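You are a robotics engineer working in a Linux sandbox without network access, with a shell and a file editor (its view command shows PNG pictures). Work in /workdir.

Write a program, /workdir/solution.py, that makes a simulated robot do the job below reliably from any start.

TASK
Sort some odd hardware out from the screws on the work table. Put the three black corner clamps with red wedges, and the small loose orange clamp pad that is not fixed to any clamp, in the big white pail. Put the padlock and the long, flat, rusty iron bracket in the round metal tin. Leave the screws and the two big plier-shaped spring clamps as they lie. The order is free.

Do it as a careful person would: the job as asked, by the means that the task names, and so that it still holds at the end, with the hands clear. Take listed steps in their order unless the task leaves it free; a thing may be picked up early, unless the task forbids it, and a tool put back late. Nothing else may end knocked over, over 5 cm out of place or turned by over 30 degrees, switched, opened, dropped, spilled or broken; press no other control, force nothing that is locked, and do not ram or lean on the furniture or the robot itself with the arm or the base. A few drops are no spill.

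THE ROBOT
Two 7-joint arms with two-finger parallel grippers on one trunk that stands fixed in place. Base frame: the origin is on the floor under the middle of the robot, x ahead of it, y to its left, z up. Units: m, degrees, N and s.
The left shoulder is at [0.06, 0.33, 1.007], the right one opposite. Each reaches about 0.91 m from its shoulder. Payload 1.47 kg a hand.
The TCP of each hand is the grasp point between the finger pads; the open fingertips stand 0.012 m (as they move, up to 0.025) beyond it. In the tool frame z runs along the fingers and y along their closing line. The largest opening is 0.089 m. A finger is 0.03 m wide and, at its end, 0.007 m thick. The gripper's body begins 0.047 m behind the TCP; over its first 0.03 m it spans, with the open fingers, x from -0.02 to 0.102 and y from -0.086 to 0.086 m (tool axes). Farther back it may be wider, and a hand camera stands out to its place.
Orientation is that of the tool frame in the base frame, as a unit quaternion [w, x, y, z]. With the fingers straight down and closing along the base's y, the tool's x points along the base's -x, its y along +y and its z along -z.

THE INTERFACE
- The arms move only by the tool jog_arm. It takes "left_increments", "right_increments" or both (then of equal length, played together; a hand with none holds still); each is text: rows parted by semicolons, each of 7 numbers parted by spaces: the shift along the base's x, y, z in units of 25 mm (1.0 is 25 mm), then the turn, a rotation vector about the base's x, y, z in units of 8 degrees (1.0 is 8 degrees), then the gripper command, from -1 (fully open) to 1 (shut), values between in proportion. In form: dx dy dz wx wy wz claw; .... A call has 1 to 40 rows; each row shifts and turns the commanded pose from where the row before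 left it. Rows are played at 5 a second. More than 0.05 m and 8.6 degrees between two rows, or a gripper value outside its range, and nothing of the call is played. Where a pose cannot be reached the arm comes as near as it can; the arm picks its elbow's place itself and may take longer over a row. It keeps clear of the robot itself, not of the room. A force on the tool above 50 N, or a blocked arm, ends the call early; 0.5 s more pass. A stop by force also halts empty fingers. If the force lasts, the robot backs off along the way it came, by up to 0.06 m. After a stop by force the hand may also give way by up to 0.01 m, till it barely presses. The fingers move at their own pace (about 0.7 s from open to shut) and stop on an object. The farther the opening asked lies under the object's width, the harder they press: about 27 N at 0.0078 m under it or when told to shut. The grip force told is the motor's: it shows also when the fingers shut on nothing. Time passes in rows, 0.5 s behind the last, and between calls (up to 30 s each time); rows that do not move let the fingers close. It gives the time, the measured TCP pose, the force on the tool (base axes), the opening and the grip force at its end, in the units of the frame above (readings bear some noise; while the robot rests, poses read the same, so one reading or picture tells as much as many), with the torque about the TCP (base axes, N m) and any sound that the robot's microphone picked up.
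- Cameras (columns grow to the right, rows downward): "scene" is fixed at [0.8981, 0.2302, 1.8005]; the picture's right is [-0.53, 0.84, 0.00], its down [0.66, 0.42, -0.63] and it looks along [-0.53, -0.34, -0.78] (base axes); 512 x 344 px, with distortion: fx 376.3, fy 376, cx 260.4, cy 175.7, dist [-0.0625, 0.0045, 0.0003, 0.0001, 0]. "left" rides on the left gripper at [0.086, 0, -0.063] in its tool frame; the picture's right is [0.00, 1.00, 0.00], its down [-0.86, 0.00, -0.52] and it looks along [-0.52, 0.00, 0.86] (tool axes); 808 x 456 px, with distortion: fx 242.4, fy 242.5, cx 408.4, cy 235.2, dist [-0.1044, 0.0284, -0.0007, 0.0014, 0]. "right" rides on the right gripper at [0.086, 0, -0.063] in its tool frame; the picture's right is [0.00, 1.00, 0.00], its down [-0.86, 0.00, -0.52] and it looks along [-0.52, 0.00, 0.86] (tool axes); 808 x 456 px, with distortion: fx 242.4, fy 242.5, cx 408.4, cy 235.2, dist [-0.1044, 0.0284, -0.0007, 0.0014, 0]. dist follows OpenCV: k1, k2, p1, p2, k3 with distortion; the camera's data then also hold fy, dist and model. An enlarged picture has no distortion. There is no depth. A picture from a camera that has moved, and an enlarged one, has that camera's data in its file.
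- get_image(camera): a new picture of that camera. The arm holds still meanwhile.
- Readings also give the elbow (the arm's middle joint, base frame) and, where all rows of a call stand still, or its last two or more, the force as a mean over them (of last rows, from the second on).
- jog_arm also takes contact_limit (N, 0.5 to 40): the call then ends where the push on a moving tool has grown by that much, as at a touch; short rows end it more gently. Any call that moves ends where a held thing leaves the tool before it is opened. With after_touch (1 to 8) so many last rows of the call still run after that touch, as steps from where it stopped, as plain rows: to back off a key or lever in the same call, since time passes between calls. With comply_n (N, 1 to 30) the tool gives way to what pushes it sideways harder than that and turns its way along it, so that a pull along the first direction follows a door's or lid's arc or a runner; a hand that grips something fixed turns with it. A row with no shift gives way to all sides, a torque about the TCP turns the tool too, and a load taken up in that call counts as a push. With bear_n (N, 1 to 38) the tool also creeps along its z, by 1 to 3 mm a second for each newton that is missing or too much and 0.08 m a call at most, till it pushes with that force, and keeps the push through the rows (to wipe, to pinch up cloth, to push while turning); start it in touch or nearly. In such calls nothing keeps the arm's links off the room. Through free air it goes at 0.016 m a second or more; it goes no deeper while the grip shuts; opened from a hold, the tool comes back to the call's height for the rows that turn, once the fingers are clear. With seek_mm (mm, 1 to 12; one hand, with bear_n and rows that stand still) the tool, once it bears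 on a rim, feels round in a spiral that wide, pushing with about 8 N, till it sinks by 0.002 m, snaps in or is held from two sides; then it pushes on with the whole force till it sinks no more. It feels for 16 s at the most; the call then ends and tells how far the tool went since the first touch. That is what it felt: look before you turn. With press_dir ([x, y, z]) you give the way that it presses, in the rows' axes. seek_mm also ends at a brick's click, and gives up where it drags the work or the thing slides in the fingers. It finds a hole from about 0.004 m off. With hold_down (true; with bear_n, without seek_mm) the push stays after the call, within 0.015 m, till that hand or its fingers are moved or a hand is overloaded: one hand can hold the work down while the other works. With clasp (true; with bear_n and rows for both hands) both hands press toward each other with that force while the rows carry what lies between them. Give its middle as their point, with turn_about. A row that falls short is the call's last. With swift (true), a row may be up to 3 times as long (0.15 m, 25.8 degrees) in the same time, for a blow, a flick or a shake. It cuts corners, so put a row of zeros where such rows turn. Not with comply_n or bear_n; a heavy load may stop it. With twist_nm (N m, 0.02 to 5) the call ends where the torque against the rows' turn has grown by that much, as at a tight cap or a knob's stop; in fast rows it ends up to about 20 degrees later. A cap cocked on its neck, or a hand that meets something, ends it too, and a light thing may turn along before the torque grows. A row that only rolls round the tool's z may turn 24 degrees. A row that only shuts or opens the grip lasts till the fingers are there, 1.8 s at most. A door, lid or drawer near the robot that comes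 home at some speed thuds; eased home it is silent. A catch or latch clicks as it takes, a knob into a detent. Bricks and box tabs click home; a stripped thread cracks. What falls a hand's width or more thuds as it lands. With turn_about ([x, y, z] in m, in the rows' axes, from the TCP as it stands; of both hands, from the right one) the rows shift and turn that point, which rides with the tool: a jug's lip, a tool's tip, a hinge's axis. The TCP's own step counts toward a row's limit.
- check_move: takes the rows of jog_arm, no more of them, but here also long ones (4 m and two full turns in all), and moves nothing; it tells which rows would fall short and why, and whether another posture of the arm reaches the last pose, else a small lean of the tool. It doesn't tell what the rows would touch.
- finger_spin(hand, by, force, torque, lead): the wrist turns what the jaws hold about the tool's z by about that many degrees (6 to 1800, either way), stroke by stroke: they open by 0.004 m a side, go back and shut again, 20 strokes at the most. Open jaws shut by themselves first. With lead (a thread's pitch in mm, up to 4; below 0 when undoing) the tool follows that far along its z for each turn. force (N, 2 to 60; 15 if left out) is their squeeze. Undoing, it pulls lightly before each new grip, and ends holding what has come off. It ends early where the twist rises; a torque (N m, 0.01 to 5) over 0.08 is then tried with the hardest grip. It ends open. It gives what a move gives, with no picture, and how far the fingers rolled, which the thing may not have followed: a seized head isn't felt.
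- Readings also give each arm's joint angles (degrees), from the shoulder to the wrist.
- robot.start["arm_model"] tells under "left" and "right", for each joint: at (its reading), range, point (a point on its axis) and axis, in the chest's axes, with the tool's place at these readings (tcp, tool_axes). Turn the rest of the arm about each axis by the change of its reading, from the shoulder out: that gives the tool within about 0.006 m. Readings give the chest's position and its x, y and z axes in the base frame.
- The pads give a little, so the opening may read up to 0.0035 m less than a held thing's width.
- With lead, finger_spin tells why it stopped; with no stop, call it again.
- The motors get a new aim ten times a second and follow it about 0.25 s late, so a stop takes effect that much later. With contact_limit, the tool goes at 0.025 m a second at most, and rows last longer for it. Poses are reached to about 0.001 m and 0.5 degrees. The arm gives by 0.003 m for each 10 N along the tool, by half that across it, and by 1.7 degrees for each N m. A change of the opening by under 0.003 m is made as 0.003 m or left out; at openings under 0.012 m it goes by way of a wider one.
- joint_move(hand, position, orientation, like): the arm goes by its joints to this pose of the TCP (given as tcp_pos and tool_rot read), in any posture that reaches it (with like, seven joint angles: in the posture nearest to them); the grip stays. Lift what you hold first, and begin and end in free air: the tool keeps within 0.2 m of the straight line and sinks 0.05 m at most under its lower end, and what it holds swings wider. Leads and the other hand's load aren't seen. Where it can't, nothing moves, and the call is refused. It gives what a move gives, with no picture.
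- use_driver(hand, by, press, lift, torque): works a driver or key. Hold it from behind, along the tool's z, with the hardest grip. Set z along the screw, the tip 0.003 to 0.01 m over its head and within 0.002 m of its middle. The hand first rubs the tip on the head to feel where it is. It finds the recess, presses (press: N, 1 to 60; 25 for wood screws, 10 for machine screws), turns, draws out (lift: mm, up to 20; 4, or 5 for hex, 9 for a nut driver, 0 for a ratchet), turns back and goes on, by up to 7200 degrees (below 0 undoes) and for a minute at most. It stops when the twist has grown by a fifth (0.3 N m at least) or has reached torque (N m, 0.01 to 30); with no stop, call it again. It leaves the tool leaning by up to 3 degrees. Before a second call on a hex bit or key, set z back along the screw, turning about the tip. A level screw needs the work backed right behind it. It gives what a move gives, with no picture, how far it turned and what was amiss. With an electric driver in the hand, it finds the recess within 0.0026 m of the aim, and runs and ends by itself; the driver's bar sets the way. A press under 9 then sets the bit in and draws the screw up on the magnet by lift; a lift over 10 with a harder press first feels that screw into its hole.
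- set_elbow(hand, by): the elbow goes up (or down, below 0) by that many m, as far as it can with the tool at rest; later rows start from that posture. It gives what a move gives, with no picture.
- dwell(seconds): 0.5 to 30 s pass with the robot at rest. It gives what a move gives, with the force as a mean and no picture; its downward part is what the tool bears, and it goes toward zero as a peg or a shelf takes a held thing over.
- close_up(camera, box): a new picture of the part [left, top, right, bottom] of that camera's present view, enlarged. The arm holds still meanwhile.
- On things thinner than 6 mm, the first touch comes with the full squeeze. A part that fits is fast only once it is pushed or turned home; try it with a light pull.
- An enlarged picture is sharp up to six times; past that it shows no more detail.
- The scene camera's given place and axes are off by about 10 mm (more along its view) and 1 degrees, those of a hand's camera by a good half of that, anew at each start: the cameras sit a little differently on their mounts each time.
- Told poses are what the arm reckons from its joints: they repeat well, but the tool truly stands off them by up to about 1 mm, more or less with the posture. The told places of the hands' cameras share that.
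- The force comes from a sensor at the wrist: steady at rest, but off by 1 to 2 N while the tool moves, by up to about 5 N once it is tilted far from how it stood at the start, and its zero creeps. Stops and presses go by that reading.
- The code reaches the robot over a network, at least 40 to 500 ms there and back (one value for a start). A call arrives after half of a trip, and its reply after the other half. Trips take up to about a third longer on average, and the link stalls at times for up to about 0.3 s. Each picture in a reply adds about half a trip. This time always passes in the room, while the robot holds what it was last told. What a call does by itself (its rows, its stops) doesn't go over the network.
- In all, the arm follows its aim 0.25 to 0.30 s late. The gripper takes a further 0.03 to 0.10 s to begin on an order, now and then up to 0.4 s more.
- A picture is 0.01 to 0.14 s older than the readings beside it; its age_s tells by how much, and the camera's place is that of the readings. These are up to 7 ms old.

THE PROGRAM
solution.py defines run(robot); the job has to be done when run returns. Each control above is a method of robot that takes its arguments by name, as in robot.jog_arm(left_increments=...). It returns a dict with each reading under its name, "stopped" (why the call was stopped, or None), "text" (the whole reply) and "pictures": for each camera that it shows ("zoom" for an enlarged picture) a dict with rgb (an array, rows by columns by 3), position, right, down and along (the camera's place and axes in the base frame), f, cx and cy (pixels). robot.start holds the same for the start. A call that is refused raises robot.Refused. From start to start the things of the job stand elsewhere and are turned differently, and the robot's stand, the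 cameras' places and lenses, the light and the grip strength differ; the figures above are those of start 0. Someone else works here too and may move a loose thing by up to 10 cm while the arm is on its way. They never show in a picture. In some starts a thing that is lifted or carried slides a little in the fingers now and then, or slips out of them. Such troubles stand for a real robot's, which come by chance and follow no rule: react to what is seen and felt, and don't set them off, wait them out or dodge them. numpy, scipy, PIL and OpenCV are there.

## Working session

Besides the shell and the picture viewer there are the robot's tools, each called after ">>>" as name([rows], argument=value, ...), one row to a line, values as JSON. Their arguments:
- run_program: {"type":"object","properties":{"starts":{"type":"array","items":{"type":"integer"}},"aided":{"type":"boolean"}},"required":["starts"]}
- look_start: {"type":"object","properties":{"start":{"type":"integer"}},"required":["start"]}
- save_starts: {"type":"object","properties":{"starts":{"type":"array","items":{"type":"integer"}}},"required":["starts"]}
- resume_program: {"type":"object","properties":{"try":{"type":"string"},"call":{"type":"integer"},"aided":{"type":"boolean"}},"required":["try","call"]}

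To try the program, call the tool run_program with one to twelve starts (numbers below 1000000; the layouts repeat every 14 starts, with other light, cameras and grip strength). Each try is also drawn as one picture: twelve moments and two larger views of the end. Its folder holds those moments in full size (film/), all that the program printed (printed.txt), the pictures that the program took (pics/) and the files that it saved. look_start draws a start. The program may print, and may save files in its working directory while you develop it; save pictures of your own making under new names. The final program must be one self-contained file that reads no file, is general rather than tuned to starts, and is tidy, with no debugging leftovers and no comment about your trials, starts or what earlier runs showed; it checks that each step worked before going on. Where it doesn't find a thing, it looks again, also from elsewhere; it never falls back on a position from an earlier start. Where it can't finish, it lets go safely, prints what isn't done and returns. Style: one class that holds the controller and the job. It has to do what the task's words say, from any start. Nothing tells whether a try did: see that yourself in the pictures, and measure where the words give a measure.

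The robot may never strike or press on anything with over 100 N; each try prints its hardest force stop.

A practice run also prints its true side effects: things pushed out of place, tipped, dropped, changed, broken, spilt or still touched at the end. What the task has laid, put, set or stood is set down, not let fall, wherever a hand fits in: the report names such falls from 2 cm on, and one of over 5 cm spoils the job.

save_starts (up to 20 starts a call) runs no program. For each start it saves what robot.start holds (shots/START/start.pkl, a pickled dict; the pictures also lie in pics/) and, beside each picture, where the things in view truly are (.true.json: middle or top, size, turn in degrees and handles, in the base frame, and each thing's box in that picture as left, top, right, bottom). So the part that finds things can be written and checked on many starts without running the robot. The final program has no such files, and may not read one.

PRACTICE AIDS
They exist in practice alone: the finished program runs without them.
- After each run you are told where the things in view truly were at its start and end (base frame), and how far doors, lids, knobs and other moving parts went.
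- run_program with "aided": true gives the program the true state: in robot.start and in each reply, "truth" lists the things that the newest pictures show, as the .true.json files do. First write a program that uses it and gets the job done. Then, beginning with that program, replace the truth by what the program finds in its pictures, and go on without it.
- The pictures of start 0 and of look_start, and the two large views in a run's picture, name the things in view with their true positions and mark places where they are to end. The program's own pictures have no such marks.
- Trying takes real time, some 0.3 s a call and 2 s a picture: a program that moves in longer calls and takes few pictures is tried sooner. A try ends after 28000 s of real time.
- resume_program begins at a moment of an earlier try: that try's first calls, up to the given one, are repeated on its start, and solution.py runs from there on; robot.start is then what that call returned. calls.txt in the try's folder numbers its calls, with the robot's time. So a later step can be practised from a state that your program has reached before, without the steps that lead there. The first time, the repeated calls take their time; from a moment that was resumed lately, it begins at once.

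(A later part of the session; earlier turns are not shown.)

```bash
cd /workdir; ls; ls dev runs; wc -l dev/sol.py; sed -n 1,330p dev/sol.py
```

```text
dev
pics
runs
shots
solution.py
start0
dev:
ahead.py
aided.py
base.py
brief.sh
collect.py
d1.py
d2.py
d3.py
d4.py
d5.py
d6.py
fake.py
g.py
h.py
hand.py
m.pkl
m0.npy
mk.sh
mont.py
p1.py
pr.sh
sol.py
t1.py
t10.py
t11.py
t12.py
t13.py
t2.py
t3.py
t4.py
t5.py
t6.py
t7.py
t8.py
t9.py
tail.py
vis.py

runs:
002_start0
003_start0
004_start0
005_start0
006_start0
007_start0
008_start0
009_start0
010_start1
011_start10
011_start2
011_start3
011_start4
011_start5
011_start8
011_start9
012_start0
013_start0
013_start1
013_start2
014_start2
014_start3
014_start4
014_start5
014_start6
014_start7
015_start4
016_start2
016_start4
016_start5
016_start6
017_start10
017_start11
017_start8
017_start9
962 dev/sol.py
"""Sort odd hardware from the work table into a pail and a tin, with the right arm and its hand camera.

The table is surveyed from several sides, which also gives the camera's true mount and the table's height.  Each
thing is then found by matching its shape in three close views, which also show by stereo what lies around it.
The grip that leaves the fingers most room is taken, and the thing is lowered into its container as far as the
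hand goes.  Lengths are in metres and angles in degrees, except in the shapes of the things (mm).
"""
from itertools import islice, product
from types import SimpleNamespace

import cv2
import numpy as np
from scipy import ndimage
from scipy.optimize import least_squares
from scipy.spatial import ConvexHull, cKDTree
from scipy.spatial.transform import Rotation

MM = 0.001
UP = np.array([0.0, 0.0, 1.0])


def heading(angle):
    """The level unit vector at this angle from the base's x."""
    return np.array([np.cos(np.radians(angle)), np.sin(np.radians(angle)), 0.0])


def bearing(vector):
    return np.degrees(np.arctan2(vector[1], vector[0]))


def wrapped(angle):
    return (angle + 180) % 360 - 180


def about_z(angle):
    return Rotation.from_euler('z', angle, degrees=True)


def apart(a, b):
    """The level distance of two places."""
    return np.hypot(a[0] - b[0], a[1] - b[1])


# ---------------------------------------------------------------- the things

# Hue, saturation and brightness (1 is the grey of the table), each from and to.
COLOURS = {
    'red': (-4, 11, 0.45, 1.0, 0.45, 3.0),
    'orange': (23, 32.5, 0.58, 1.0, 0.75, 3.0),
    'yellow': (49, 65, 0.28, 1.0, 0.7, 3.0),
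    'rust': (10, 30, 0.17, 0.40, 0.25, 0.72),
    'black': (-180, 180, 0.0, 0.16, 0.0, 0.55),
    'glass': (47, 72, 0.15, 0.30, 0.5, 1.3),
}


def prism(outline, low, high, colour=None):
    return np.array([(x, y, z) for x, y in outline for z in (low, high)], float) * MM, colour


def block(x0, x1, y0, y1, low, high, colour=None):
    return prism([(x0, y0), (x1, y0), (x1, y1), (x0, y1)], low, high, colour)


def disc(x, y, radius, low, high, colour=None):
    return prism([(x, y) + radius * heading(a)[:2] for a in range(0, 360, 15)], low, high, colour)


def arc(y, inner, outer, span, low, high):
    return [prism([(0, y) + r * heading(b)[:2] for r in (inner, outer) for b in (a, a + 10.5)], low, high)
            for a in range(0, span, 10)]


def pair(outline, low, high, colour):
    return [prism([(x, side * y) for x, y in outline], low, high, colour) for side in (1, -1)]


# solids: convex pieces.  rests: the directions that may point up.  sure: the least score of a true match.
# shows: the least area of its colour by which a look into the container tells that it has arrived.
# grips: a point that the fingertips have to reach down to, the closing line, the width there, and its drawback.
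CLAMP = SimpleNamespace(
    name='corner clamp', sure=0.36, colour='black', shows=400,
    solids=[*pair([(38.5, 0), (38.5, 3.5), (17.5, 26), (15, 26), (11.5, 21), (30.5, 0)], 0, 32, 'black'),
            prism([(30.5, 0), (12, 18), (6, 18), (6, -18), (12, -18)], 6, 30, 'red'),
            block(-3.5, 6, -8.5, 8.5, 6, 39, 'red'), block(-38, 24, -12.5, 12.5, 0, 5, 'black'),
            block(-38, -33.5, -12.5, 12.5, 0, 27, 'black'), block(-33.5, -5, 7, 12.5, 0, 24, 'black'),
            block(-33.5, -3.5, -6, 6, 12, 20)],
    rests=[(0, 0, 1), (0, 0, -1), (0.25, 1, 0), (0.25, -1, 0), (-1, 0.93, 0), (-1, -0.93, 0), (1, 0, 0)],
    grips=[((15, 0, 19), (0, 1, 0), 52, 0), ((-18, 0, 11), (0, 1, 0), 24, 1), ((0, 0, 16), (1, 0, 0), 76.5, 2),
           ((14, 0, 17), (0, 0, 1), 34, 0)])
PAD = SimpleNamespace(
    name='loose clamp pad', sure=0.5, colour='orange', shows=20,
    solids=[prism([(-9, -6), (9, -6), (9, -2.5), (3, 6), (-3, 6), (-9, -2.5)], 0, 14, 'orange')],
    rests=[(0, 0, 1), (0, 1, 0), (0, -1, 0), (-0.82, -0.58, 0)],
    grips=[((0, 0, 4), (0, 1, 0), 12, 0), ((0, -2, 4), (1, 0, 0), 18, 1), ((0, 0, 7), (0, 0, 1), 14, 0)])
FIXED_PADS = SimpleNamespace(
    name='jaws of a spring clamp', sure=0.33, rests=[(0, 0, 1)],
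    solids=[*pair([(-10, 0), (10, 0), (9, 3), (3, 8.5), (-3, 8.5), (-9, 3)], 0, 21, 'orange'),
            *pair([(-3, 8), (5, 7), (22, 24), (14, 29)], 0, 18, 'black')])
PADLOCK = SimpleNamespace(
    name='padlock', sure=0.42, colour='yellow', shows=15,
    solids=[block(-18.5, 18.5, -29, 3.5, 0, 15), disc(8, -20, 4, 10, 16.5, 'yellow'),
            block(-13, -8.3, 3.5, 16, 6, 9), block(8.3, 13, 3.5, 16, 6, 9), *arc(16, 8.3, 13, 180, 6, 9)],
    rests=[(0, 0, 1), (0, 0, -1), (1, 0, 0), (0, 1, 0)],
    grips=[((0, -10, 5), (1, 0, 0), 38, 0), ((0, -9, 8), (0, 0, 1), 17, 0)])
BRACKET = SimpleNamespace(
    name='iron bracket', sure=0.55, colour='rust', shows=300,
    solids=[block(-55.5, 55.5, -10, 6, 0, 2, 'rust'), block(-55.5, -52.5, -10, 10, 0, 12, 'rust')],
    rests=[(0, 0, 1), (-0.09, 0, -1), (0, 1, 0), (-0.037, -1, 0)],
    grips=[((-54, 0, 5), (1, 0, 0), 3, 0), ((-50, 0, 4), (0, 1, 0), 20, 6), ((-35, -2, 1), (0, 0, 1), 2, 0)])
# wall: its radius.  over, room: what the load and the hand keep from the rim.  spread: the opening to let go.
PAIL = SimpleNamespace(name='white pail', sure=0.22, solids=arc(0, 70.5, 75, 360, 0, 200), rests=[(0, 0, 1)],
                       wall=0.073, height=0.200, over=0.045, room=0.006, spread=0.016)
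TIN = SimpleNamespace(name='metal tin', sure=0.28, solids=arc(0, 43.5, 45.5, 360, 0, 57), rests=[(0, 0, 1)],
                      wall=0.0445, height=0.057, over=0.030, room=0.0005, spread=0.008)
BOTTLE = SimpleNamespace(name='glass bottle', sure=0.2, solids=[disc(0, 0, 30, 0, 5, 'glass')], rests=[(0, 0, 1)],
                         wall=0.032, height=0.255)

# The padlock goes in before the bracket, which leans across the tin.
JOB = [(PAD, PAIL, 1), (CLAMP, PAIL, 3), (PADLOCK, TIN, 1), (BRACKET, TIN, 1)]


def draw_shape(part, up):
    """The part from straight above as it rests with `up` upward: its surface, and marks to match in pictures.

    A mark is x, y, z, the feature looked up there and its weight; the weights give 1 for a perfect match.
    """
    up = np.array(up) / np.linalg.norm(up)
    axis = np.cross(up, UP) if abs(up[2]) < 1 else heading(0)
    tip = Rotation.from_rotvec(axis / np.linalg.norm(axis) * np.arccos(up[2]))
    corners = tip.apply(np.vstack([solid for solid, _ in part.solids]))
    low, high = corners.min(0), corners.max(0)
    shift = -np.append((low + high)[:2] / 2, low[2])
    cell = 0.5 * MM
    x, y = np.meshgrid(*(np.arange(-h, h, cell) + cell / 4 for h in (high - low)[:2] / 2 + 8 * MM), indexing='ij')
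    height, paint = np.zeros(x.shape), np.zeros(x.shape, int)
    paints = ['table', None, *COLOURS]
    for solid, colour in part.solids:
        top, bottom = np.full(x.shape, np.inf), np.full(x.shape, -np.inf)
        for a, b, c, d in ConvexHull(tip.apply(solid) + shift).equations:
            level = -(a * x + b * y + d) / (c if abs(c) > 1e-6 else 1e-9)
            top, bottom = (np.minimum(top, level), bottom) if c > -1e-6 else (top, np.maximum(bottom, level))
        shown = (top >= bottom) & (top > height)
        height[shown], paint[shown] = top[shown], paints.index(colour)
    crest = ndimage.maximum_filter(height, 3)
    edge = crest - ndimage.minimum_filter(height, 3) > 4 * MM
    edge |= ndimage.maximum_filter(paint, 3) != ndimage.minimum_filter(paint, 3)
    layers = [height / (10 * MM)] + [1.0 * (paint == p) for p in np.unique(paint)]
    slopes = [ndimage.gaussian_filter(a, 1.5, (1, 0)) + 1j * ndimage.gaussian_filter(a, 1.5, (0, 1)) for a in layers]
    across = np.exp(1j * np.angle(sum(slope ** 2 for slope in slopes)))
    chance = np.random.default_rng(0)

    def marks_of(where, count, levels, feature, weights):
        cells = chance.permutation(np.flatnonzero(where))[:count]
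        weights = np.broadcast_to(weights, x.shape) / len(cells)
        return [(x.flat[k], y.flat[k], round(levels.flat[k] / (2 * MM)) * 2 * MM, feature, weights.flat[k])
                for k in cells]

    areas = {colour: paint == paints.index(colour) for colour in COLOURS}
    areas = {colour: area for colour, area in areas.items() if ndimage.binary_erosion(area, iterations=2).any()}
    marks = marks_of(edge, 200, crest, 'edge', across.conj() * (0.6 if areas else 1.0))
    for colour, area in areas.items():
        gap, nearest = ndimage.distance_transform_edt(~area, cell, return_indices=True)
        around = (gap > 3 * MM) & (gap < 7 * MM)
        marks += marks_of(ndimage.binary_erosion(area, iterations=2), 30, height, colour, 0.4 / len(areas))
        marks += marks_of(around, 30, np.maximum(height, height[tuple(nearest)]), colour, -0.4 / len(areas))
    surface = np.stack([x, y, height], -1)[::3, ::3].reshape(-1, 3)
    return SimpleNamespace(part=part, tip=tip, shift=shift, marks=marks, surface=surface[surface[:, 2] > 0],
                           radius=np.hypot(x, y).max())


def in_base(fit, points):
    """Points of a part, given in its own frame, where they are when it lies as `fit` says."""
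    return fit.place + about_z(fit.yaw).apply(fit.shape.tip.apply(points) + fit.shape.shift)


def surface_of(fit):
    return fit.place + about_z(fit.yaw).apply(fit.shape.surface)


def wall_of(stand):
    """Points on the wall of an upright round thing."""
    part = stand.shape.part
    ring = np.array([part.wall * heading(a) for a in range(0, 360, 6)])
    return np.vstack([stand.place + ring + z * UP for z in np.arange(part.height, 0, -0.025)])


# ---------------------------------------------------------------- pictures

def make_view(picture, mount):
    """An enlarged (distortion-free) picture with its camera."""
    axes = Rotation.from_matrix(np.array([picture[key] for key in ('right', 'down', 'along')]).T).as_matrix()
    lens = np.array([[picture['f'], 0, picture['cx']], [0, picture.get('fy', picture['f']), picture['cy']], [0, 0, 1]])
    view = SimpleNamespace(rgb=picture['rgb'], lens=lens, told=(np.array(picture['position']), axes))
    correct(view, mount)
    describe(view)
    return view


def correct(view, mount):
    """Apply the error of the camera's mount: a shift and a rotation vector in its own axes."""
    place, axes = view.told
    view.place, view.axes = place + axes @ mount[:3], axes @ Rotation.from_rotvec(mount[3:]).as_matrix()


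def describe(view):
    """Per pixel: how much it has of each colour, and its edge (twice the angle across it, in the base frame)."""
    rgb = cv2.GaussianBlur(view.rgb.astype('f4'), (0, 0), 0.7)
    _, saturation, value = cv2.split(cv2.cvtColor(rgb, cv2.COLOR_RGB2HSV))
    greyish = (saturation < 0.15) & (value > 60) & (value < 235)
    rgb /= np.median(rgb[greyish][::7], 0) if greyish.any() else 120
    hue, saturation, value = cv2.split(cv2.cvtColor(rgb, cv2.COLOR_RGB2HSV))
    view.features = {'seen': view.rgb.any(-1).astype('f4')}
    for colour, limits in COLOURS.items():
        misses = [np.maximum(low - shown, shown - high) / soft for shown, low, high, soft
                  in zip((wrapped(hue), saturation, value), limits[::2], limits[1::2], (4, 0.08, 0.15))]
        view.features[colour] = np.clip(1 - np.max(misses, 0), 0, 1)
    log = np.log(rgb + 0.25)
    view.detail = log - cv2.GaussianBlur(log, (0, 0), 4)
    tensor = (((cv2.Sobel(log, -1, 1, 0) + 1j * cv2.Sobel(log, -1, 0, 1)) / 8) ** 2).sum(-1)
    strength, angle = np.abs(tensor), np.angle(tensor) / 2
    rows, columns = np.indices(angle.shape, 'f4')
    to_base = (view.axes @ np.linalg.inv(view.lens)).astype('f4')
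    ray = [a * columns + b * rows + c for a, b, c in to_base]
    along = [b * np.cos(angle) - a * np.sin(angle) for a, b, _ in to_base]
    level = (along[0] + 1j * along[1]) * ray[2] - (ray[0] + 1j * ray[1]) * along[2]
    view.sharp = strength / (strength + 0.004)
    edge = -view.sharp * level ** 2 / (np.abs(level) ** 2 + 1e-20)
    view.features['edge'] = np.dstack([edge.real, edge.imag]).astype('f4')


def homography(view, corner, step):
    """From column and row of a level grid (rows along x, columns along y, from `corner`) to the picture."""
    return view.lens @ view.axes.T @ np.array([[0, step, 0], [step, 0, 0], corner - view.place]).T


def warp(image, matrix, size):
    return cv2.warpPerspective(image, matrix, (int(size[1]), int(size[0])),
                               flags=cv2.INTER_LINEAR | cv2.WARP_INVERSE_MAP)


def match(views, shape, centre, reach, step, yaws, count=1):
    """The best distinct fits of a shape to all views within `reach` of `centre`: score, place and yaw of each."""
    size, border = 2 * np.ceil(np.broadcast_to(reach, 2) / step).astype(int) + 1, int(shape.radius / step) + 1
    corner = centre - np.append(size // 2 + border, 0) * step

    def total(level, feature):
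        return sum(warp(view.features[feature], homography(view, corner + level * UP, step), size + 2 * border)
                   for view in views)

    seen = {level: np.maximum(total(level, 'seen'), min(2, len(views))) for level in {mark[2] for mark in shape.marks}}
    layers = {}
    for level, feature in {mark[2:4] for mark in shape.marks}:
        layer = cv2.GaussianBlur(total(level, feature), (0, 0), 0.7)
        layers[level, feature] = (layer.view('c8')[..., 0] if feature == 'edge' else layer) / seen[level]
    scores = np.zeros((len(yaws), *size), 'f4')
    spots = np.array([mark[:3] for mark in shape.marks])
    for score, yaw in zip(scores, yaws):
        cells = np.rint(about_z(yaw).apply(spots)[:, :2] / step).astype(int) + border
        turn = np.exp(-2j * np.radians(yaw))
        for (i, j), (_, _, level, feature, weight) in zip(cells.tolist(), shape.marks):
            window = layers[level, feature][i:i + size[0], j:j + size[1]]
            score += (window * complex(weight * turn)).real if feature == 'edge' else window * float(weight)
    best, fits, near = scores.max(0), [], int(0.6 * shape.radius / step)
    for _ in range(count):
        i, j = np.unravel_index(best.argmax(), best.shape)
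        fits.append(SimpleNamespace(shape=shape, score=float(best[i, j]), yaw=float(yaws[scores[:, i, j].argmax()]),
                                    place=corner + np.array([i + border, j + border, 0]) * step))
        best[max(0, i - near):i + near + 1, max(0, j - near):j + near + 1] = -1
    return fits


def refine(views, fit, reach=0.003):
    return match(views, fit.shape, fit.place, reach, 0.5 * MM, fit.yaw + np.arange(-6.0, 7.0))[0]


def distinct(fits, slack=0.0):
    """Best first, those fits that no other fit at about the same place beats by more than `slack`."""
    kept = []
    for fit in sorted(fits, key=lambda fit: -fit.score):
        if not any(apart(fit.place, other.place) < 0.8 * other.shape.radius and other.score >= fit.score + slack
                   for other in kept):
            kept.append(fit)
    return kept


def matched_rays(views, centre, reach, step):
    """Spots near the table that two views show: the two views' numbers and the rays in their cameras' axes."""
    size = (2 * np.broadcast_to(reach, 2) / step).astype(int)
    corner = centre - np.append(size / 2 * step, 0)
    sift, found, pairs = cv2.SIFT_create(3000, contrastThreshold=0.02), [], []
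    for view in views:
        matrix = homography(view, corner, step)
        grey = cv2.cvtColor(warp(view.rgb, matrix, size), cv2.COLOR_RGB2GRAY)
        inside = cv2.erode(warp(view.features['seen'], matrix, size).astype('u1'), np.ones((9, 9)))
        upright = {key.pt: cv2.KeyPoint(*key.pt, key.size, 0, octave=key.octave)
                   for key in sift.detect(grey, inside) if key.size < 12}
        keys, looks = sift.compute(grey, list(upright.values()))
        spots = corner + step * np.array([(key.pt[1], key.pt[0], 0) for key in keys]).reshape(-1, 3)
        rays = (spots - view.place) @ view.axes
        found.append((spots, rays / np.linalg.norm(rays, axis=1)[:, None], looks))
    for i, (spots_i, rays_i, looks_i) in enumerate(found):
        for j, (spots_j, rays_j, looks_j) in enumerate(found[:i]):
            if min(len(spots_i), len(spots_j)) < 2:
                continue
            for best, second in cv2.BFMatcher().knnMatch(looks_i, looks_j, 2):
                a, b = best.queryIdx, best.trainIdx
                if best.distance < 0.7 * second.distance and apart(spots_i[a], spots_j[b]) < 0.05:
                    pairs.append((i, j, rays_i[a], rays_j[b]))
    return [np.array(column) for column in zip(*pairs)]


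def triangulate(views, pairs):
    """By how much each pair of rays misses, and where they meet."""
    i, j, ray_i, ray_j = pairs
    places, axes = np.array([view.place for view in views]), np.array([view.axes for view in views])
    a, b = np.einsum('nij,nj->ni', axes[i], ray_i), np.einsum('nij,nj->ni', axes[j], ray_j)
    base, normal = places[j] - places[i], np.cross(a, b)
    square = (normal ** 2).sum(1)
    depth = (np.cross(base, b) * normal).sum(1) / square
    return (base * normal).sum(1) / np.sqrt(square), places[i] + a * depth[:, None]


def adjust(views, pairs, mounts, spread):
    """Correct the views so that the paired rays meet.  `mounts` turns the unknowns into one mount for each view."""
    def residuals(unknowns, scale):
        for view, mount in zip(views, mounts(unknowns * spread)):
            correct(view, mount)
        misses = triangulate(views, pairs)[0] / scale
        return np.r_[0.4 * np.sign(misses) * np.sqrt(np.log1p(misses ** 2)), unknowns]
```

```bash
cd /workdir; sed -n 330,680p dev/sol.py
```

```text
        return np.r_[0.4 * np.sign(misses) * np.sqrt(np.log1p(misses ** 2)), unknowns]

    unknowns = np.zeros(len(spread))
    for scale in (5 * MM, 1.5 * MM, 0.5 * MM):
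        unknowns = least_squares(residuals, unknowns, args=(scale,)).x
    residuals(unknowns, MM)
    return unknowns * spread


def table_level(views, pairs):
    """The height at which most of the paired rays meet."""
    misses, points = triangulate(views, pairs)
    heights = points[np.abs(misses) < 0.7 * MM, 2]
    return max(heights, key=lambda height: np.exp(-((heights - height) / (1.5 * MM)) ** 2).sum())


def raised_points(views, table):
    """Points above the table, by stereo along the edges in the last view."""
    *others, main = views
    levels, costs = table + np.arange(-4, 64, 1.5) * MM, []
    for level in levels:
        back = np.linalg.inv(homography(main, level * UP, 1.0))
        seen = [warp(view.detail, homography(view, level * UP, 1.0) @ back, main.rgb.shape) for view in others]
        misses = sum(np.minimum(np.abs(main.detail - image) @ np.ones(3, 'f4'), 0.36) for image in seen)
        costs.append(cv2.GaussianBlur(misses, (0, 0), 2.5)[::2, ::2].copy())
    costs = np.array(costs)
    best = costs.argmin(0)
    rival = np.where(np.abs(np.arange(len(levels))[:, None, None] - best) > 3, costs, np.inf).min(0)
    on_edge = main.sharp > np.maximum(0.35, 0.8 * ndimage.maximum_filter(main.sharp, 7))
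    rows, columns = np.nonzero((costs.min(0) < 0.8 * rival) & on_edge[::2, ::2] & (levels[best] > table + 4 * MM))
    rays = np.stack([2 * columns, 2 * rows, np.ones(len(rows))], -1) @ (main.axes @ np.linalg.inv(main.lens)).T
    points = main.place + rays * ((levels[best[rows, columns]] - main.place[2]) / rays[:, 2])[:, None]
    return points[cKDTree(points).query_ball_point(points, 3 * MM, return_length=True) >= 5]


def thinned(points, cell=2 * MM):
    return points[np.unique(np.floor(points / cell), axis=0, return_index=True)[1]]


# ---------------------------------------------------------------- the hand and the arm
# A pose is x, y, z of the TCP, the yaw, and the lean of the fingers toward x and y.

SHOULDER = np.array([0.06, -0.33, 1.007])
FINGERS_DOWN = Rotation.from_quat([0, 1, 0, 0])
CAMERA_ON_HAND = np.array([0.086, 0.0, -0.063])
FULL_OPENING = 0.089
WRIST_LIMIT = 155


def turn_of(pose):
    return Rotation.from_rotvec([pose[5], -pose[4], 0], degrees=True) * about_z(pose[3]) * FINGERS_DOWN


def pose_of(place, turn, near_yaw):
    fingers = turn.apply(UP)
    lean = np.degrees(np.arccos(min(1.0, -fingers[2]))) * heading(bearing(fingers))[:2]
    level = Rotation.from_rotvec([lean[1], -lean[0], 0], degrees=True).inv() * turn
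    return np.r_[place, near_yaw + wrapped(bearing(-level.apply(heading(0))) - near_yaw), lean]


def moved(pose, shift):
    return pose + np.append(shift, np.zeros(3))


def drawn_back(pose, by):
    return moved(pose, -by * turn_of(pose).apply(UP))


def azimuth(place):
    return bearing(place[:2] - SHOULDER[:2])


def wrist_angle(pose):
    """About what the last joint reads in this pose."""
    return azimuth(pose) - pose[3] - 180


def within_reach(pose):
    """The pose, leaning outward as much more as the arm's length asks."""
    for extra in range(50):
        leaning = np.r_[pose[:4], pose[4:] + extra * heading(azimuth(pose))[:2]]
        fingers = turn_of(leaning).apply(UP)
        wrist = pose[:3] - 0.247 * fingers - SHOULDER
        if np.hypot(wrist @ fingers, np.linalg.norm(np.cross(wrist, fingers)) - 0.076) < 0.635:
            break
    return leaning


def steps_between(start, goal, step):
    count = max(np.linalg.norm((goal - start)[:3]) / step, (abs(goal[3] - start[3]) + apart(goal[4:], start[4:])) / 8)
    return list(np.linspace(start, goal, int(count) + 2)[1:])


def fingertip(opening):
    """How far the fingertips stand beyond the TCP; they swing on links."""
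    return np.sqrt(0.055 ** 2 - (opening / 2 - 0.009) ** 2) - 0.030


def hand_boxes(opening, closing_to=None):
    """The hand in its own frame as columns: x from and to, y from and to, and the z of the lower end."""
    inner, outer = (opening if closing_to is None else closing_to) / 2, opening / 2
    tip, back = fingertip(2 * inner), fingertip(opening)
    finger = [(-0.015, 0.015, inner, outer + 0.007, tip), (-0.009, 0.009, outer, outer + 0.013, back - 0.009),
              (-0.009, 0.009, outer, outer + 0.018, back - 0.034), (-0.015, 0.015, outer, outer + 0.030, back - 0.043),
              (-0.019, 0.019, outer, outer + 0.041, back - 0.050), (-0.019, 0.019, 0, outer + 0.052, back - 0.059)]
    body = [(-0.037, 0.037, -0.051, 0.051, -0.047), (-0.055, 0.0, -0.02, 0.02, -0.080),
            (0.0, 0.11, -0.025, 0.025, -0.060), (-0.065, 0.065, -0.065, 0.065, -0.140)]
    return np.array(finger + [(x0, x1, -y1, -y0, z) for x0, x1, y0, y1, z in finger] + body)


def gaps(points, pose, boxes):
    """How far each point is from the columns in this pose; negative within."""
    x, y, z = ((points - pose[:3]) @ turn_of(pose).as_matrix()).T[..., None]
    x0, x1, y0, y1, end = boxes.T
    return np.maximum(np.maximum(np.maximum(x0 - x, x - x1), np.maximum(y0 - y, y - y1)), z - end).min(1)


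# ---------------------------------------------------------------- the job

class Sorter:
    # The part of the table in front of the arm, at the height that is assumed until it has been measured.
    WORK_MIDDLE, WORK_REACH = np.array([0.60, -0.09, 0.80]), (0.28, 0.38)
    # Survey viewpoints: the camera's place, the wrist's angle and the outward lean.
    SURVEY = [((0.42, -0.14, 1.27), -140, 0), ((0.52, 0.10, 1.30), -60, 0), ((0.46, 0.00, 1.29), 0, 35),
              ((0.68, -0.12, 1.20), 0, 0), ((0.54, -0.26, 1.22), 10, 35), ((0.58, -0.34, 1.25), 80, 0),
              ((0.42, -0.26, 1.22), 140, 0)]
    ABOVE_ALL = 0.29  # height over the table at which the hand passes everything
    HOVER = 0.06
    # What may vary in a grasp: the lean about and along the closing line, the shift along the part, and the room
    # on each side of it with a cost for its being tight.
    LEANS = sorted(product(range(-32, 33, 8), range(-16, 17, 8)), key=lambda lean: np.hypot(lean[0], 2 * lean[1]))
    SLIDES = np.array([0, -4, 4, -8, 8, -11, 11]) * MM
    ROOMS = [(7 * MM, 0), (5 * MM, 1), (3.5 * MM, 4)]
    SPARE_TRIES = 8

    def __init__(self, robot):
        self.robot = robot
        self.state = robot.start
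        self.opening = FULL_OPENING
        self.mount = np.zeros(6)
        self.table = self.WORK_MIDDLE[2]
        self.shapes = {part.name: [draw_shape(part, up) for up in part.rests]
                       for part in (CLAMP, PAD, FIXED_PADS, PADLOCK, BRACKET, PAIL, TIN, BOTTLE)}
        self.overview = []  # the views of the last survey
        self.stands = {}  # where the pail, the tin and the bottle stand
        self.leads = {}  # for each kind of part, the places worth a close look
        self.inland = self.WORK_MIDDLE  # a place well within the table's edges
        self.shown = {}  # how much of each part's colour its container showed last
        self.failed = []  # grasps that came to nothing
        self.grasp = None  # the grasp at hand, from the fingers' descent until they let go

    # ------------------------------------------------------------ moving

    def pose(self):
        place, (w, x, y, z) = np.array(self.state['right_tcp_pos']), self.state['right_tool_rot']
        return pose_of(place, Rotation.from_quat([x, y, z, w]),
                       azimuth(place) - 180 - self.state['right_joint angles'][6])

    def play(self, path, **guard):
        """Send the steps between these poses to the arm, with the fingers at their present opening."""
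        rows, claw = [], np.clip(1 - 2 * self.opening / FULL_OPENING, -1, 1)
        for a, b in zip(path, path[1:]):
            turn = (turn_of(b) * turn_of(a).inv()).as_rotvec(degrees=True)
            rows.append(' '.join('%.5f' % value for value in (*(b - a)[:3] / 0.025, *turn / 8, claw)))
        for first in range(0, len(rows), 40):
            self.state = self.robot.jog_arm(right_increments=';'.join(rows[first:first + 40]), **guard)
            if self.state['stopped']:
                break

    def move(self, *goals, step=0.045, rest=0, **guard):
        """Go through the poses.  Unless it is guarded by touch, a move that does not arrive raises RuntimeError."""
        path = [self.pose()]
        for goal in goals:
            path += steps_between(path[-1], goal, step)
        self.play(path + [path[-1]] * rest, **guard)
        miss = np.abs(self.pose() - path[-1])
        if not guard and (self.state['stopped'] or miss[:3].max() > 0.006 or miss[3:].max() > 4):
            raise RuntimeError(self.state['stopped'] or 'the arm fell short')

    def set_fingers(self, opening):
        self.opening = opening
        self.play([self.pose()] * 2)

    def holds(self):
        return self.opening == 0 and self.state['right_width'] > 0.001

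    def walls(self):
        return np.vstack([wall_of(stand) for stand in self.stands.values()] or [np.zeros((1, 3))])

    def is_clear(self, pose):
        """Whether the hand and its load keep their distance from the tall things in this pose."""
        boxes = hand_boxes(self.state['right_width'])
        if self.grasp:
            low, high = self.grasp.load.min(0), self.grasp.load.max(0)
            boxes = np.vstack([boxes, [low[0], high[0], low[1], high[1], high[2]]])
        return gaps(self.walls(), within_reach(pose), boxes).min() > 0.018

    def travel(self, *goals, **how):
        """Go through the poses, higher wherever the hand or its load would come near a tall thing."""
        path = [self.pose()]
        for goal in goals:
            path += steps_between(path[-1], goal, 0.03)
        path = np.array(path)
        for pose in path[1:]:
            while not self.is_clear(pose):
                pose[2] += 0.01
        if path[-1, 2] > path[0, 2]:
            path[:, 2] = np.maximum.accumulate(path[:, 2])
        path[:, 2] = ndimage.maximum_filter(path[:, 2], 3, mode='nearest')
        self.move(*map(within_reach, path), **how)

    def rise(self):
        pose = self.pose()
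        if pose[2] < self.table + self.ABOVE_ALL - 0.01:
            self.move(within_reach(np.r_[pose[:2], self.table + self.ABOVE_ALL, pose[3:]]))

    def tidy_elbow(self):
        """Keep the elbow over the arm: swung aside, it leads the shoulder to the end of its range."""
        aside = (self.state['right_elbow'] - SHOULDER) @ heading(azimuth(drawn_back(self.pose(), 0.247)) + 90)
        if abs(aside) > 0.06:
            self.state = self.robot.set_elbow(hand='right', by=0.2)

    def untwist(self):
        """If the shoulder has turned over, go back to the usual posture, high above the table."""
        if abs(self.state['right_joint angles'][0] - azimuth(self.pose())) > 100:
            home = np.array([0.45, -0.2, self.table + 0.42, -162, 0, 0])
            self.move(within_reach(np.r_[self.pose()[:2], home[2], self.pose()[3:]]), home, contact_limit=10)
            x, y, z, w = turn_of(home).as_quat().tolist()
            self.state = self.robot.joint_move(hand='right', position=home[:3].tolist(), orientation=[w, x, y, z],
                                               like=[18, -8, 0, 80, 0, 108, 0])

    def park_left_arm(self):
        shift = np.array([0.25, 0.48, 1.30]) - self.state['left_tcp_pos']
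        count = max(14, int(np.linalg.norm(shift) / 0.04) + 1)
        row = '%.4f %.4f %.4f 0 0 %.4f -1' % (*shift / count / 0.025, 90 / count / 8)
        self.state = self.robot.jog_arm(left_increments=';'.join([row] * count))

    # ------------------------------------------------------------ looking

    def picture(self, target=None, size=None):
        """An enlarged picture of so much around the target, or else of all that the fingers leave free."""
        box = [170, 0, 646, 268]
        if target is not None:
            camera, pose = self.robot.start['pictures']['right'], self.pose()
            x, y, z = turn_of(pose).inv().apply(target - pose[:3]) - CAMERA_ON_HAND
            depth = 0.86 * z - 0.52 * x
            ray = np.array([y, -0.86 * x - 0.52 * z]) / depth
            middle = (camera['cx'], camera['cy']) + camera['f'] * ray * (1 + camera['dist'][0] * ray @ ray)
            half = camera['f'] * size / 2 / depth
            limit = camera['rgb'].shape[1::-1]
            box = [int(edge) for edge in (*np.clip(middle - half, 0, limit), *np.clip(middle + half, 0, limit))]
        return make_view(self.robot.close_up(camera='right', box=box)['pictures']['zoom'], self.mount)

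    def look_from(self, place, yaw, lean, target=None, size=None):
        """Bring the camera to a place high above the table and take a picture there."""
        self.rise()
        pose = np.r_[place, yaw, lean[:2]]
        for _ in range(2):
            pose = within_reach(np.r_[place - turn_of(pose).apply(CAMERA_ON_HAND), yaw, lean[:2]])
        self.travel(pose, rest=2) if self.stands else self.move(pose, rest=2)
        view = self.picture(target, size)
        self.tidy_elbow()
        return view

    def look_down(self, target, size, aside=(0, 0, 0), height=0.38):
        return self.look_from(np.r_[target[:2], self.table + height] + aside, azimuth(target) - 180,
                              15 * heading(azimuth(target)), target, size)

    def inspect(self, centre):
        """Three close views of a place on the table, the last from straight above, brought into agreement."""
        views = [self.look_down(centre + 0.01 * UP, 0.2, reach * heading(azimuth(centre) + side))
                 for reach, side in ((0.1, 120), (0.1, -120), (0.0, 0))]
        pairs = matched_rays(views, centre + 0.01 * UP, 0.12, 0.6 * MM)
        if pairs:
            adjust(views, pairs, lambda turns: self.mount + np.c_[np.zeros((3, 3)), turns.reshape(3, 3)],
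                   np.full(9, 0.0005))
        return views

    def survey(self, shift=(0, 0, 0)):
        """Look over the whole work area; measure the camera's mount, the table, and where the tall things stand."""
        views = [self.look_from(np.add(place, shift), azimuth(np.add(place, shift)) - 180 - wrist,
                                lean * heading(azimuth(place))) for place, wrist, lean in self.SURVEY]
        middle = np.r_[self.WORK_MIDDLE[:2], self.table]
        if not self.overview:
            pairs = matched_rays(views, middle, self.WORK_REACH, MM)
            if not pairs:
                raise RuntimeError('the table is not to be seen')
            self.mount = adjust(views, pairs, lambda mount: [mount] * len(views), np.repeat([0.005, 0.008], 3))
            self.table = middle[2] = table_level(views, pairs)
        self.overview, self.leads = views, {}
        for part in (PAIL, TIN, BOTTLE):
            fit = match(views, self.shapes[part.name][0], middle, self.WORK_REACH, 2 * MM, [0])[0]
            if fit.score >= part.sure:
                self.stands[part.name] = fit

    def search(self, views, part, container, centre, reach, step, least):
        """Where the views show such a part outside its container, in any way that it can rest."""
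        turns = np.arange(0, 360, 6 if part is BRACKET else 10)
        fits = [fit for shape in self.shapes[part.name] for yaws in np.split(turns, 2)
                for fit in match(views, shape, centre, reach, step, yaws, 4)
                if fit.score >= least and apart(fit.place, self.stands[container.name].place) > container.wall]
        if part is PAD:
            jaws = match(views, self.shapes[FIXED_PADS.name][0], centre, np.add(reach, 0.015), step, turns, 2)
            fits = [fit for fit in fits if not any(
                jaw.score > FIXED_PADS.sure and apart(fit.place, in_base(jaw, np.zeros(3))) < 0.016 for jaw in jaws)]
        return fits

    def leads_for(self, part, container):
        if part.name not in self.leads:
            fits = self.search(self.overview, part, container, np.r_[self.WORK_MIDDLE[:2], self.table],
                               self.WORK_REACH, 2 * MM, 0.65 * part.sure)
            fits = distinct(fits)[:4]
            self.leads[part.name] = [fit.place for fit in fits if fit.score > 0.75 * fits[0].score]
        return self.leads[part.name]

    def misses_on(self, fit):
        return sum(grasp.fit.shape is fit.shape and apart(grasp.fit.place, fit.place) < 0.005
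                   and abs(wrapped(grasp.fit.yaw - fit.yaw)) < 15 for grasp in self.failed if grasp.missed)

    def locate(self, part, container):
        """Follow the leads until close views show such parts.  Gives their fits and the views, or None."""
        leads = self.leads_for(part, container)
        for _ in range(6):
            if not leads:
                break
            group = [lead for lead in leads if apart(lead, leads[0]) < 0.11 and part is CLAMP] or leads[:1]
            centre = np.mean(group, 0)
            views = self.inspect(centre)
            rough = self.search(views, part, container, centre, 0.075, 1.5 * MM, 0.7 * part.sure)
            fits = [fit for fit in (refine(views, fit) for fit in distinct(rough, 0.1)) if fit.score >= part.sure]
            for fit in fits:
                fit.score -= 0.04 * self.misses_on(fit)
            fits = distinct(fits)[:None if part is CLAMP else 1]
            leads[:] = [fit.place for fit in fits] + [lead for lead in leads if apart(lead, centre) > 0.07]
            if any(apart(fit.place, centre) < (0.06 if len(fits) > 1 else 0.03) for fit in fits):
                return fits, views
        return None

    def check_stand(self, container):
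        """See from above it where the container stands now; if it is not there, look from higher up."""
        stand = self.stands[container.name]
        rim = stand.place + container.height * UP
        fit = match([self.picture(rim, 4 * container.wall)], stand.shape, stand.place, 0.03, MM, [0])[0]
        if fit.score < 0.8 * container.sure:
            views = [self.look_down(rim, 0.4, side * heading(azimuth(rim) + 90), container.height + 0.28)
                     for side in (0.05, -0.05)]
            fit = match(views, stand.shape, stand.place, 0.13, 1.5 * MM, [0])[0]
            if fit.score < container.sure:
                raise RuntimeError('the %s is not where it stood' % container.name)
        self.stands[container.name] = fit
```

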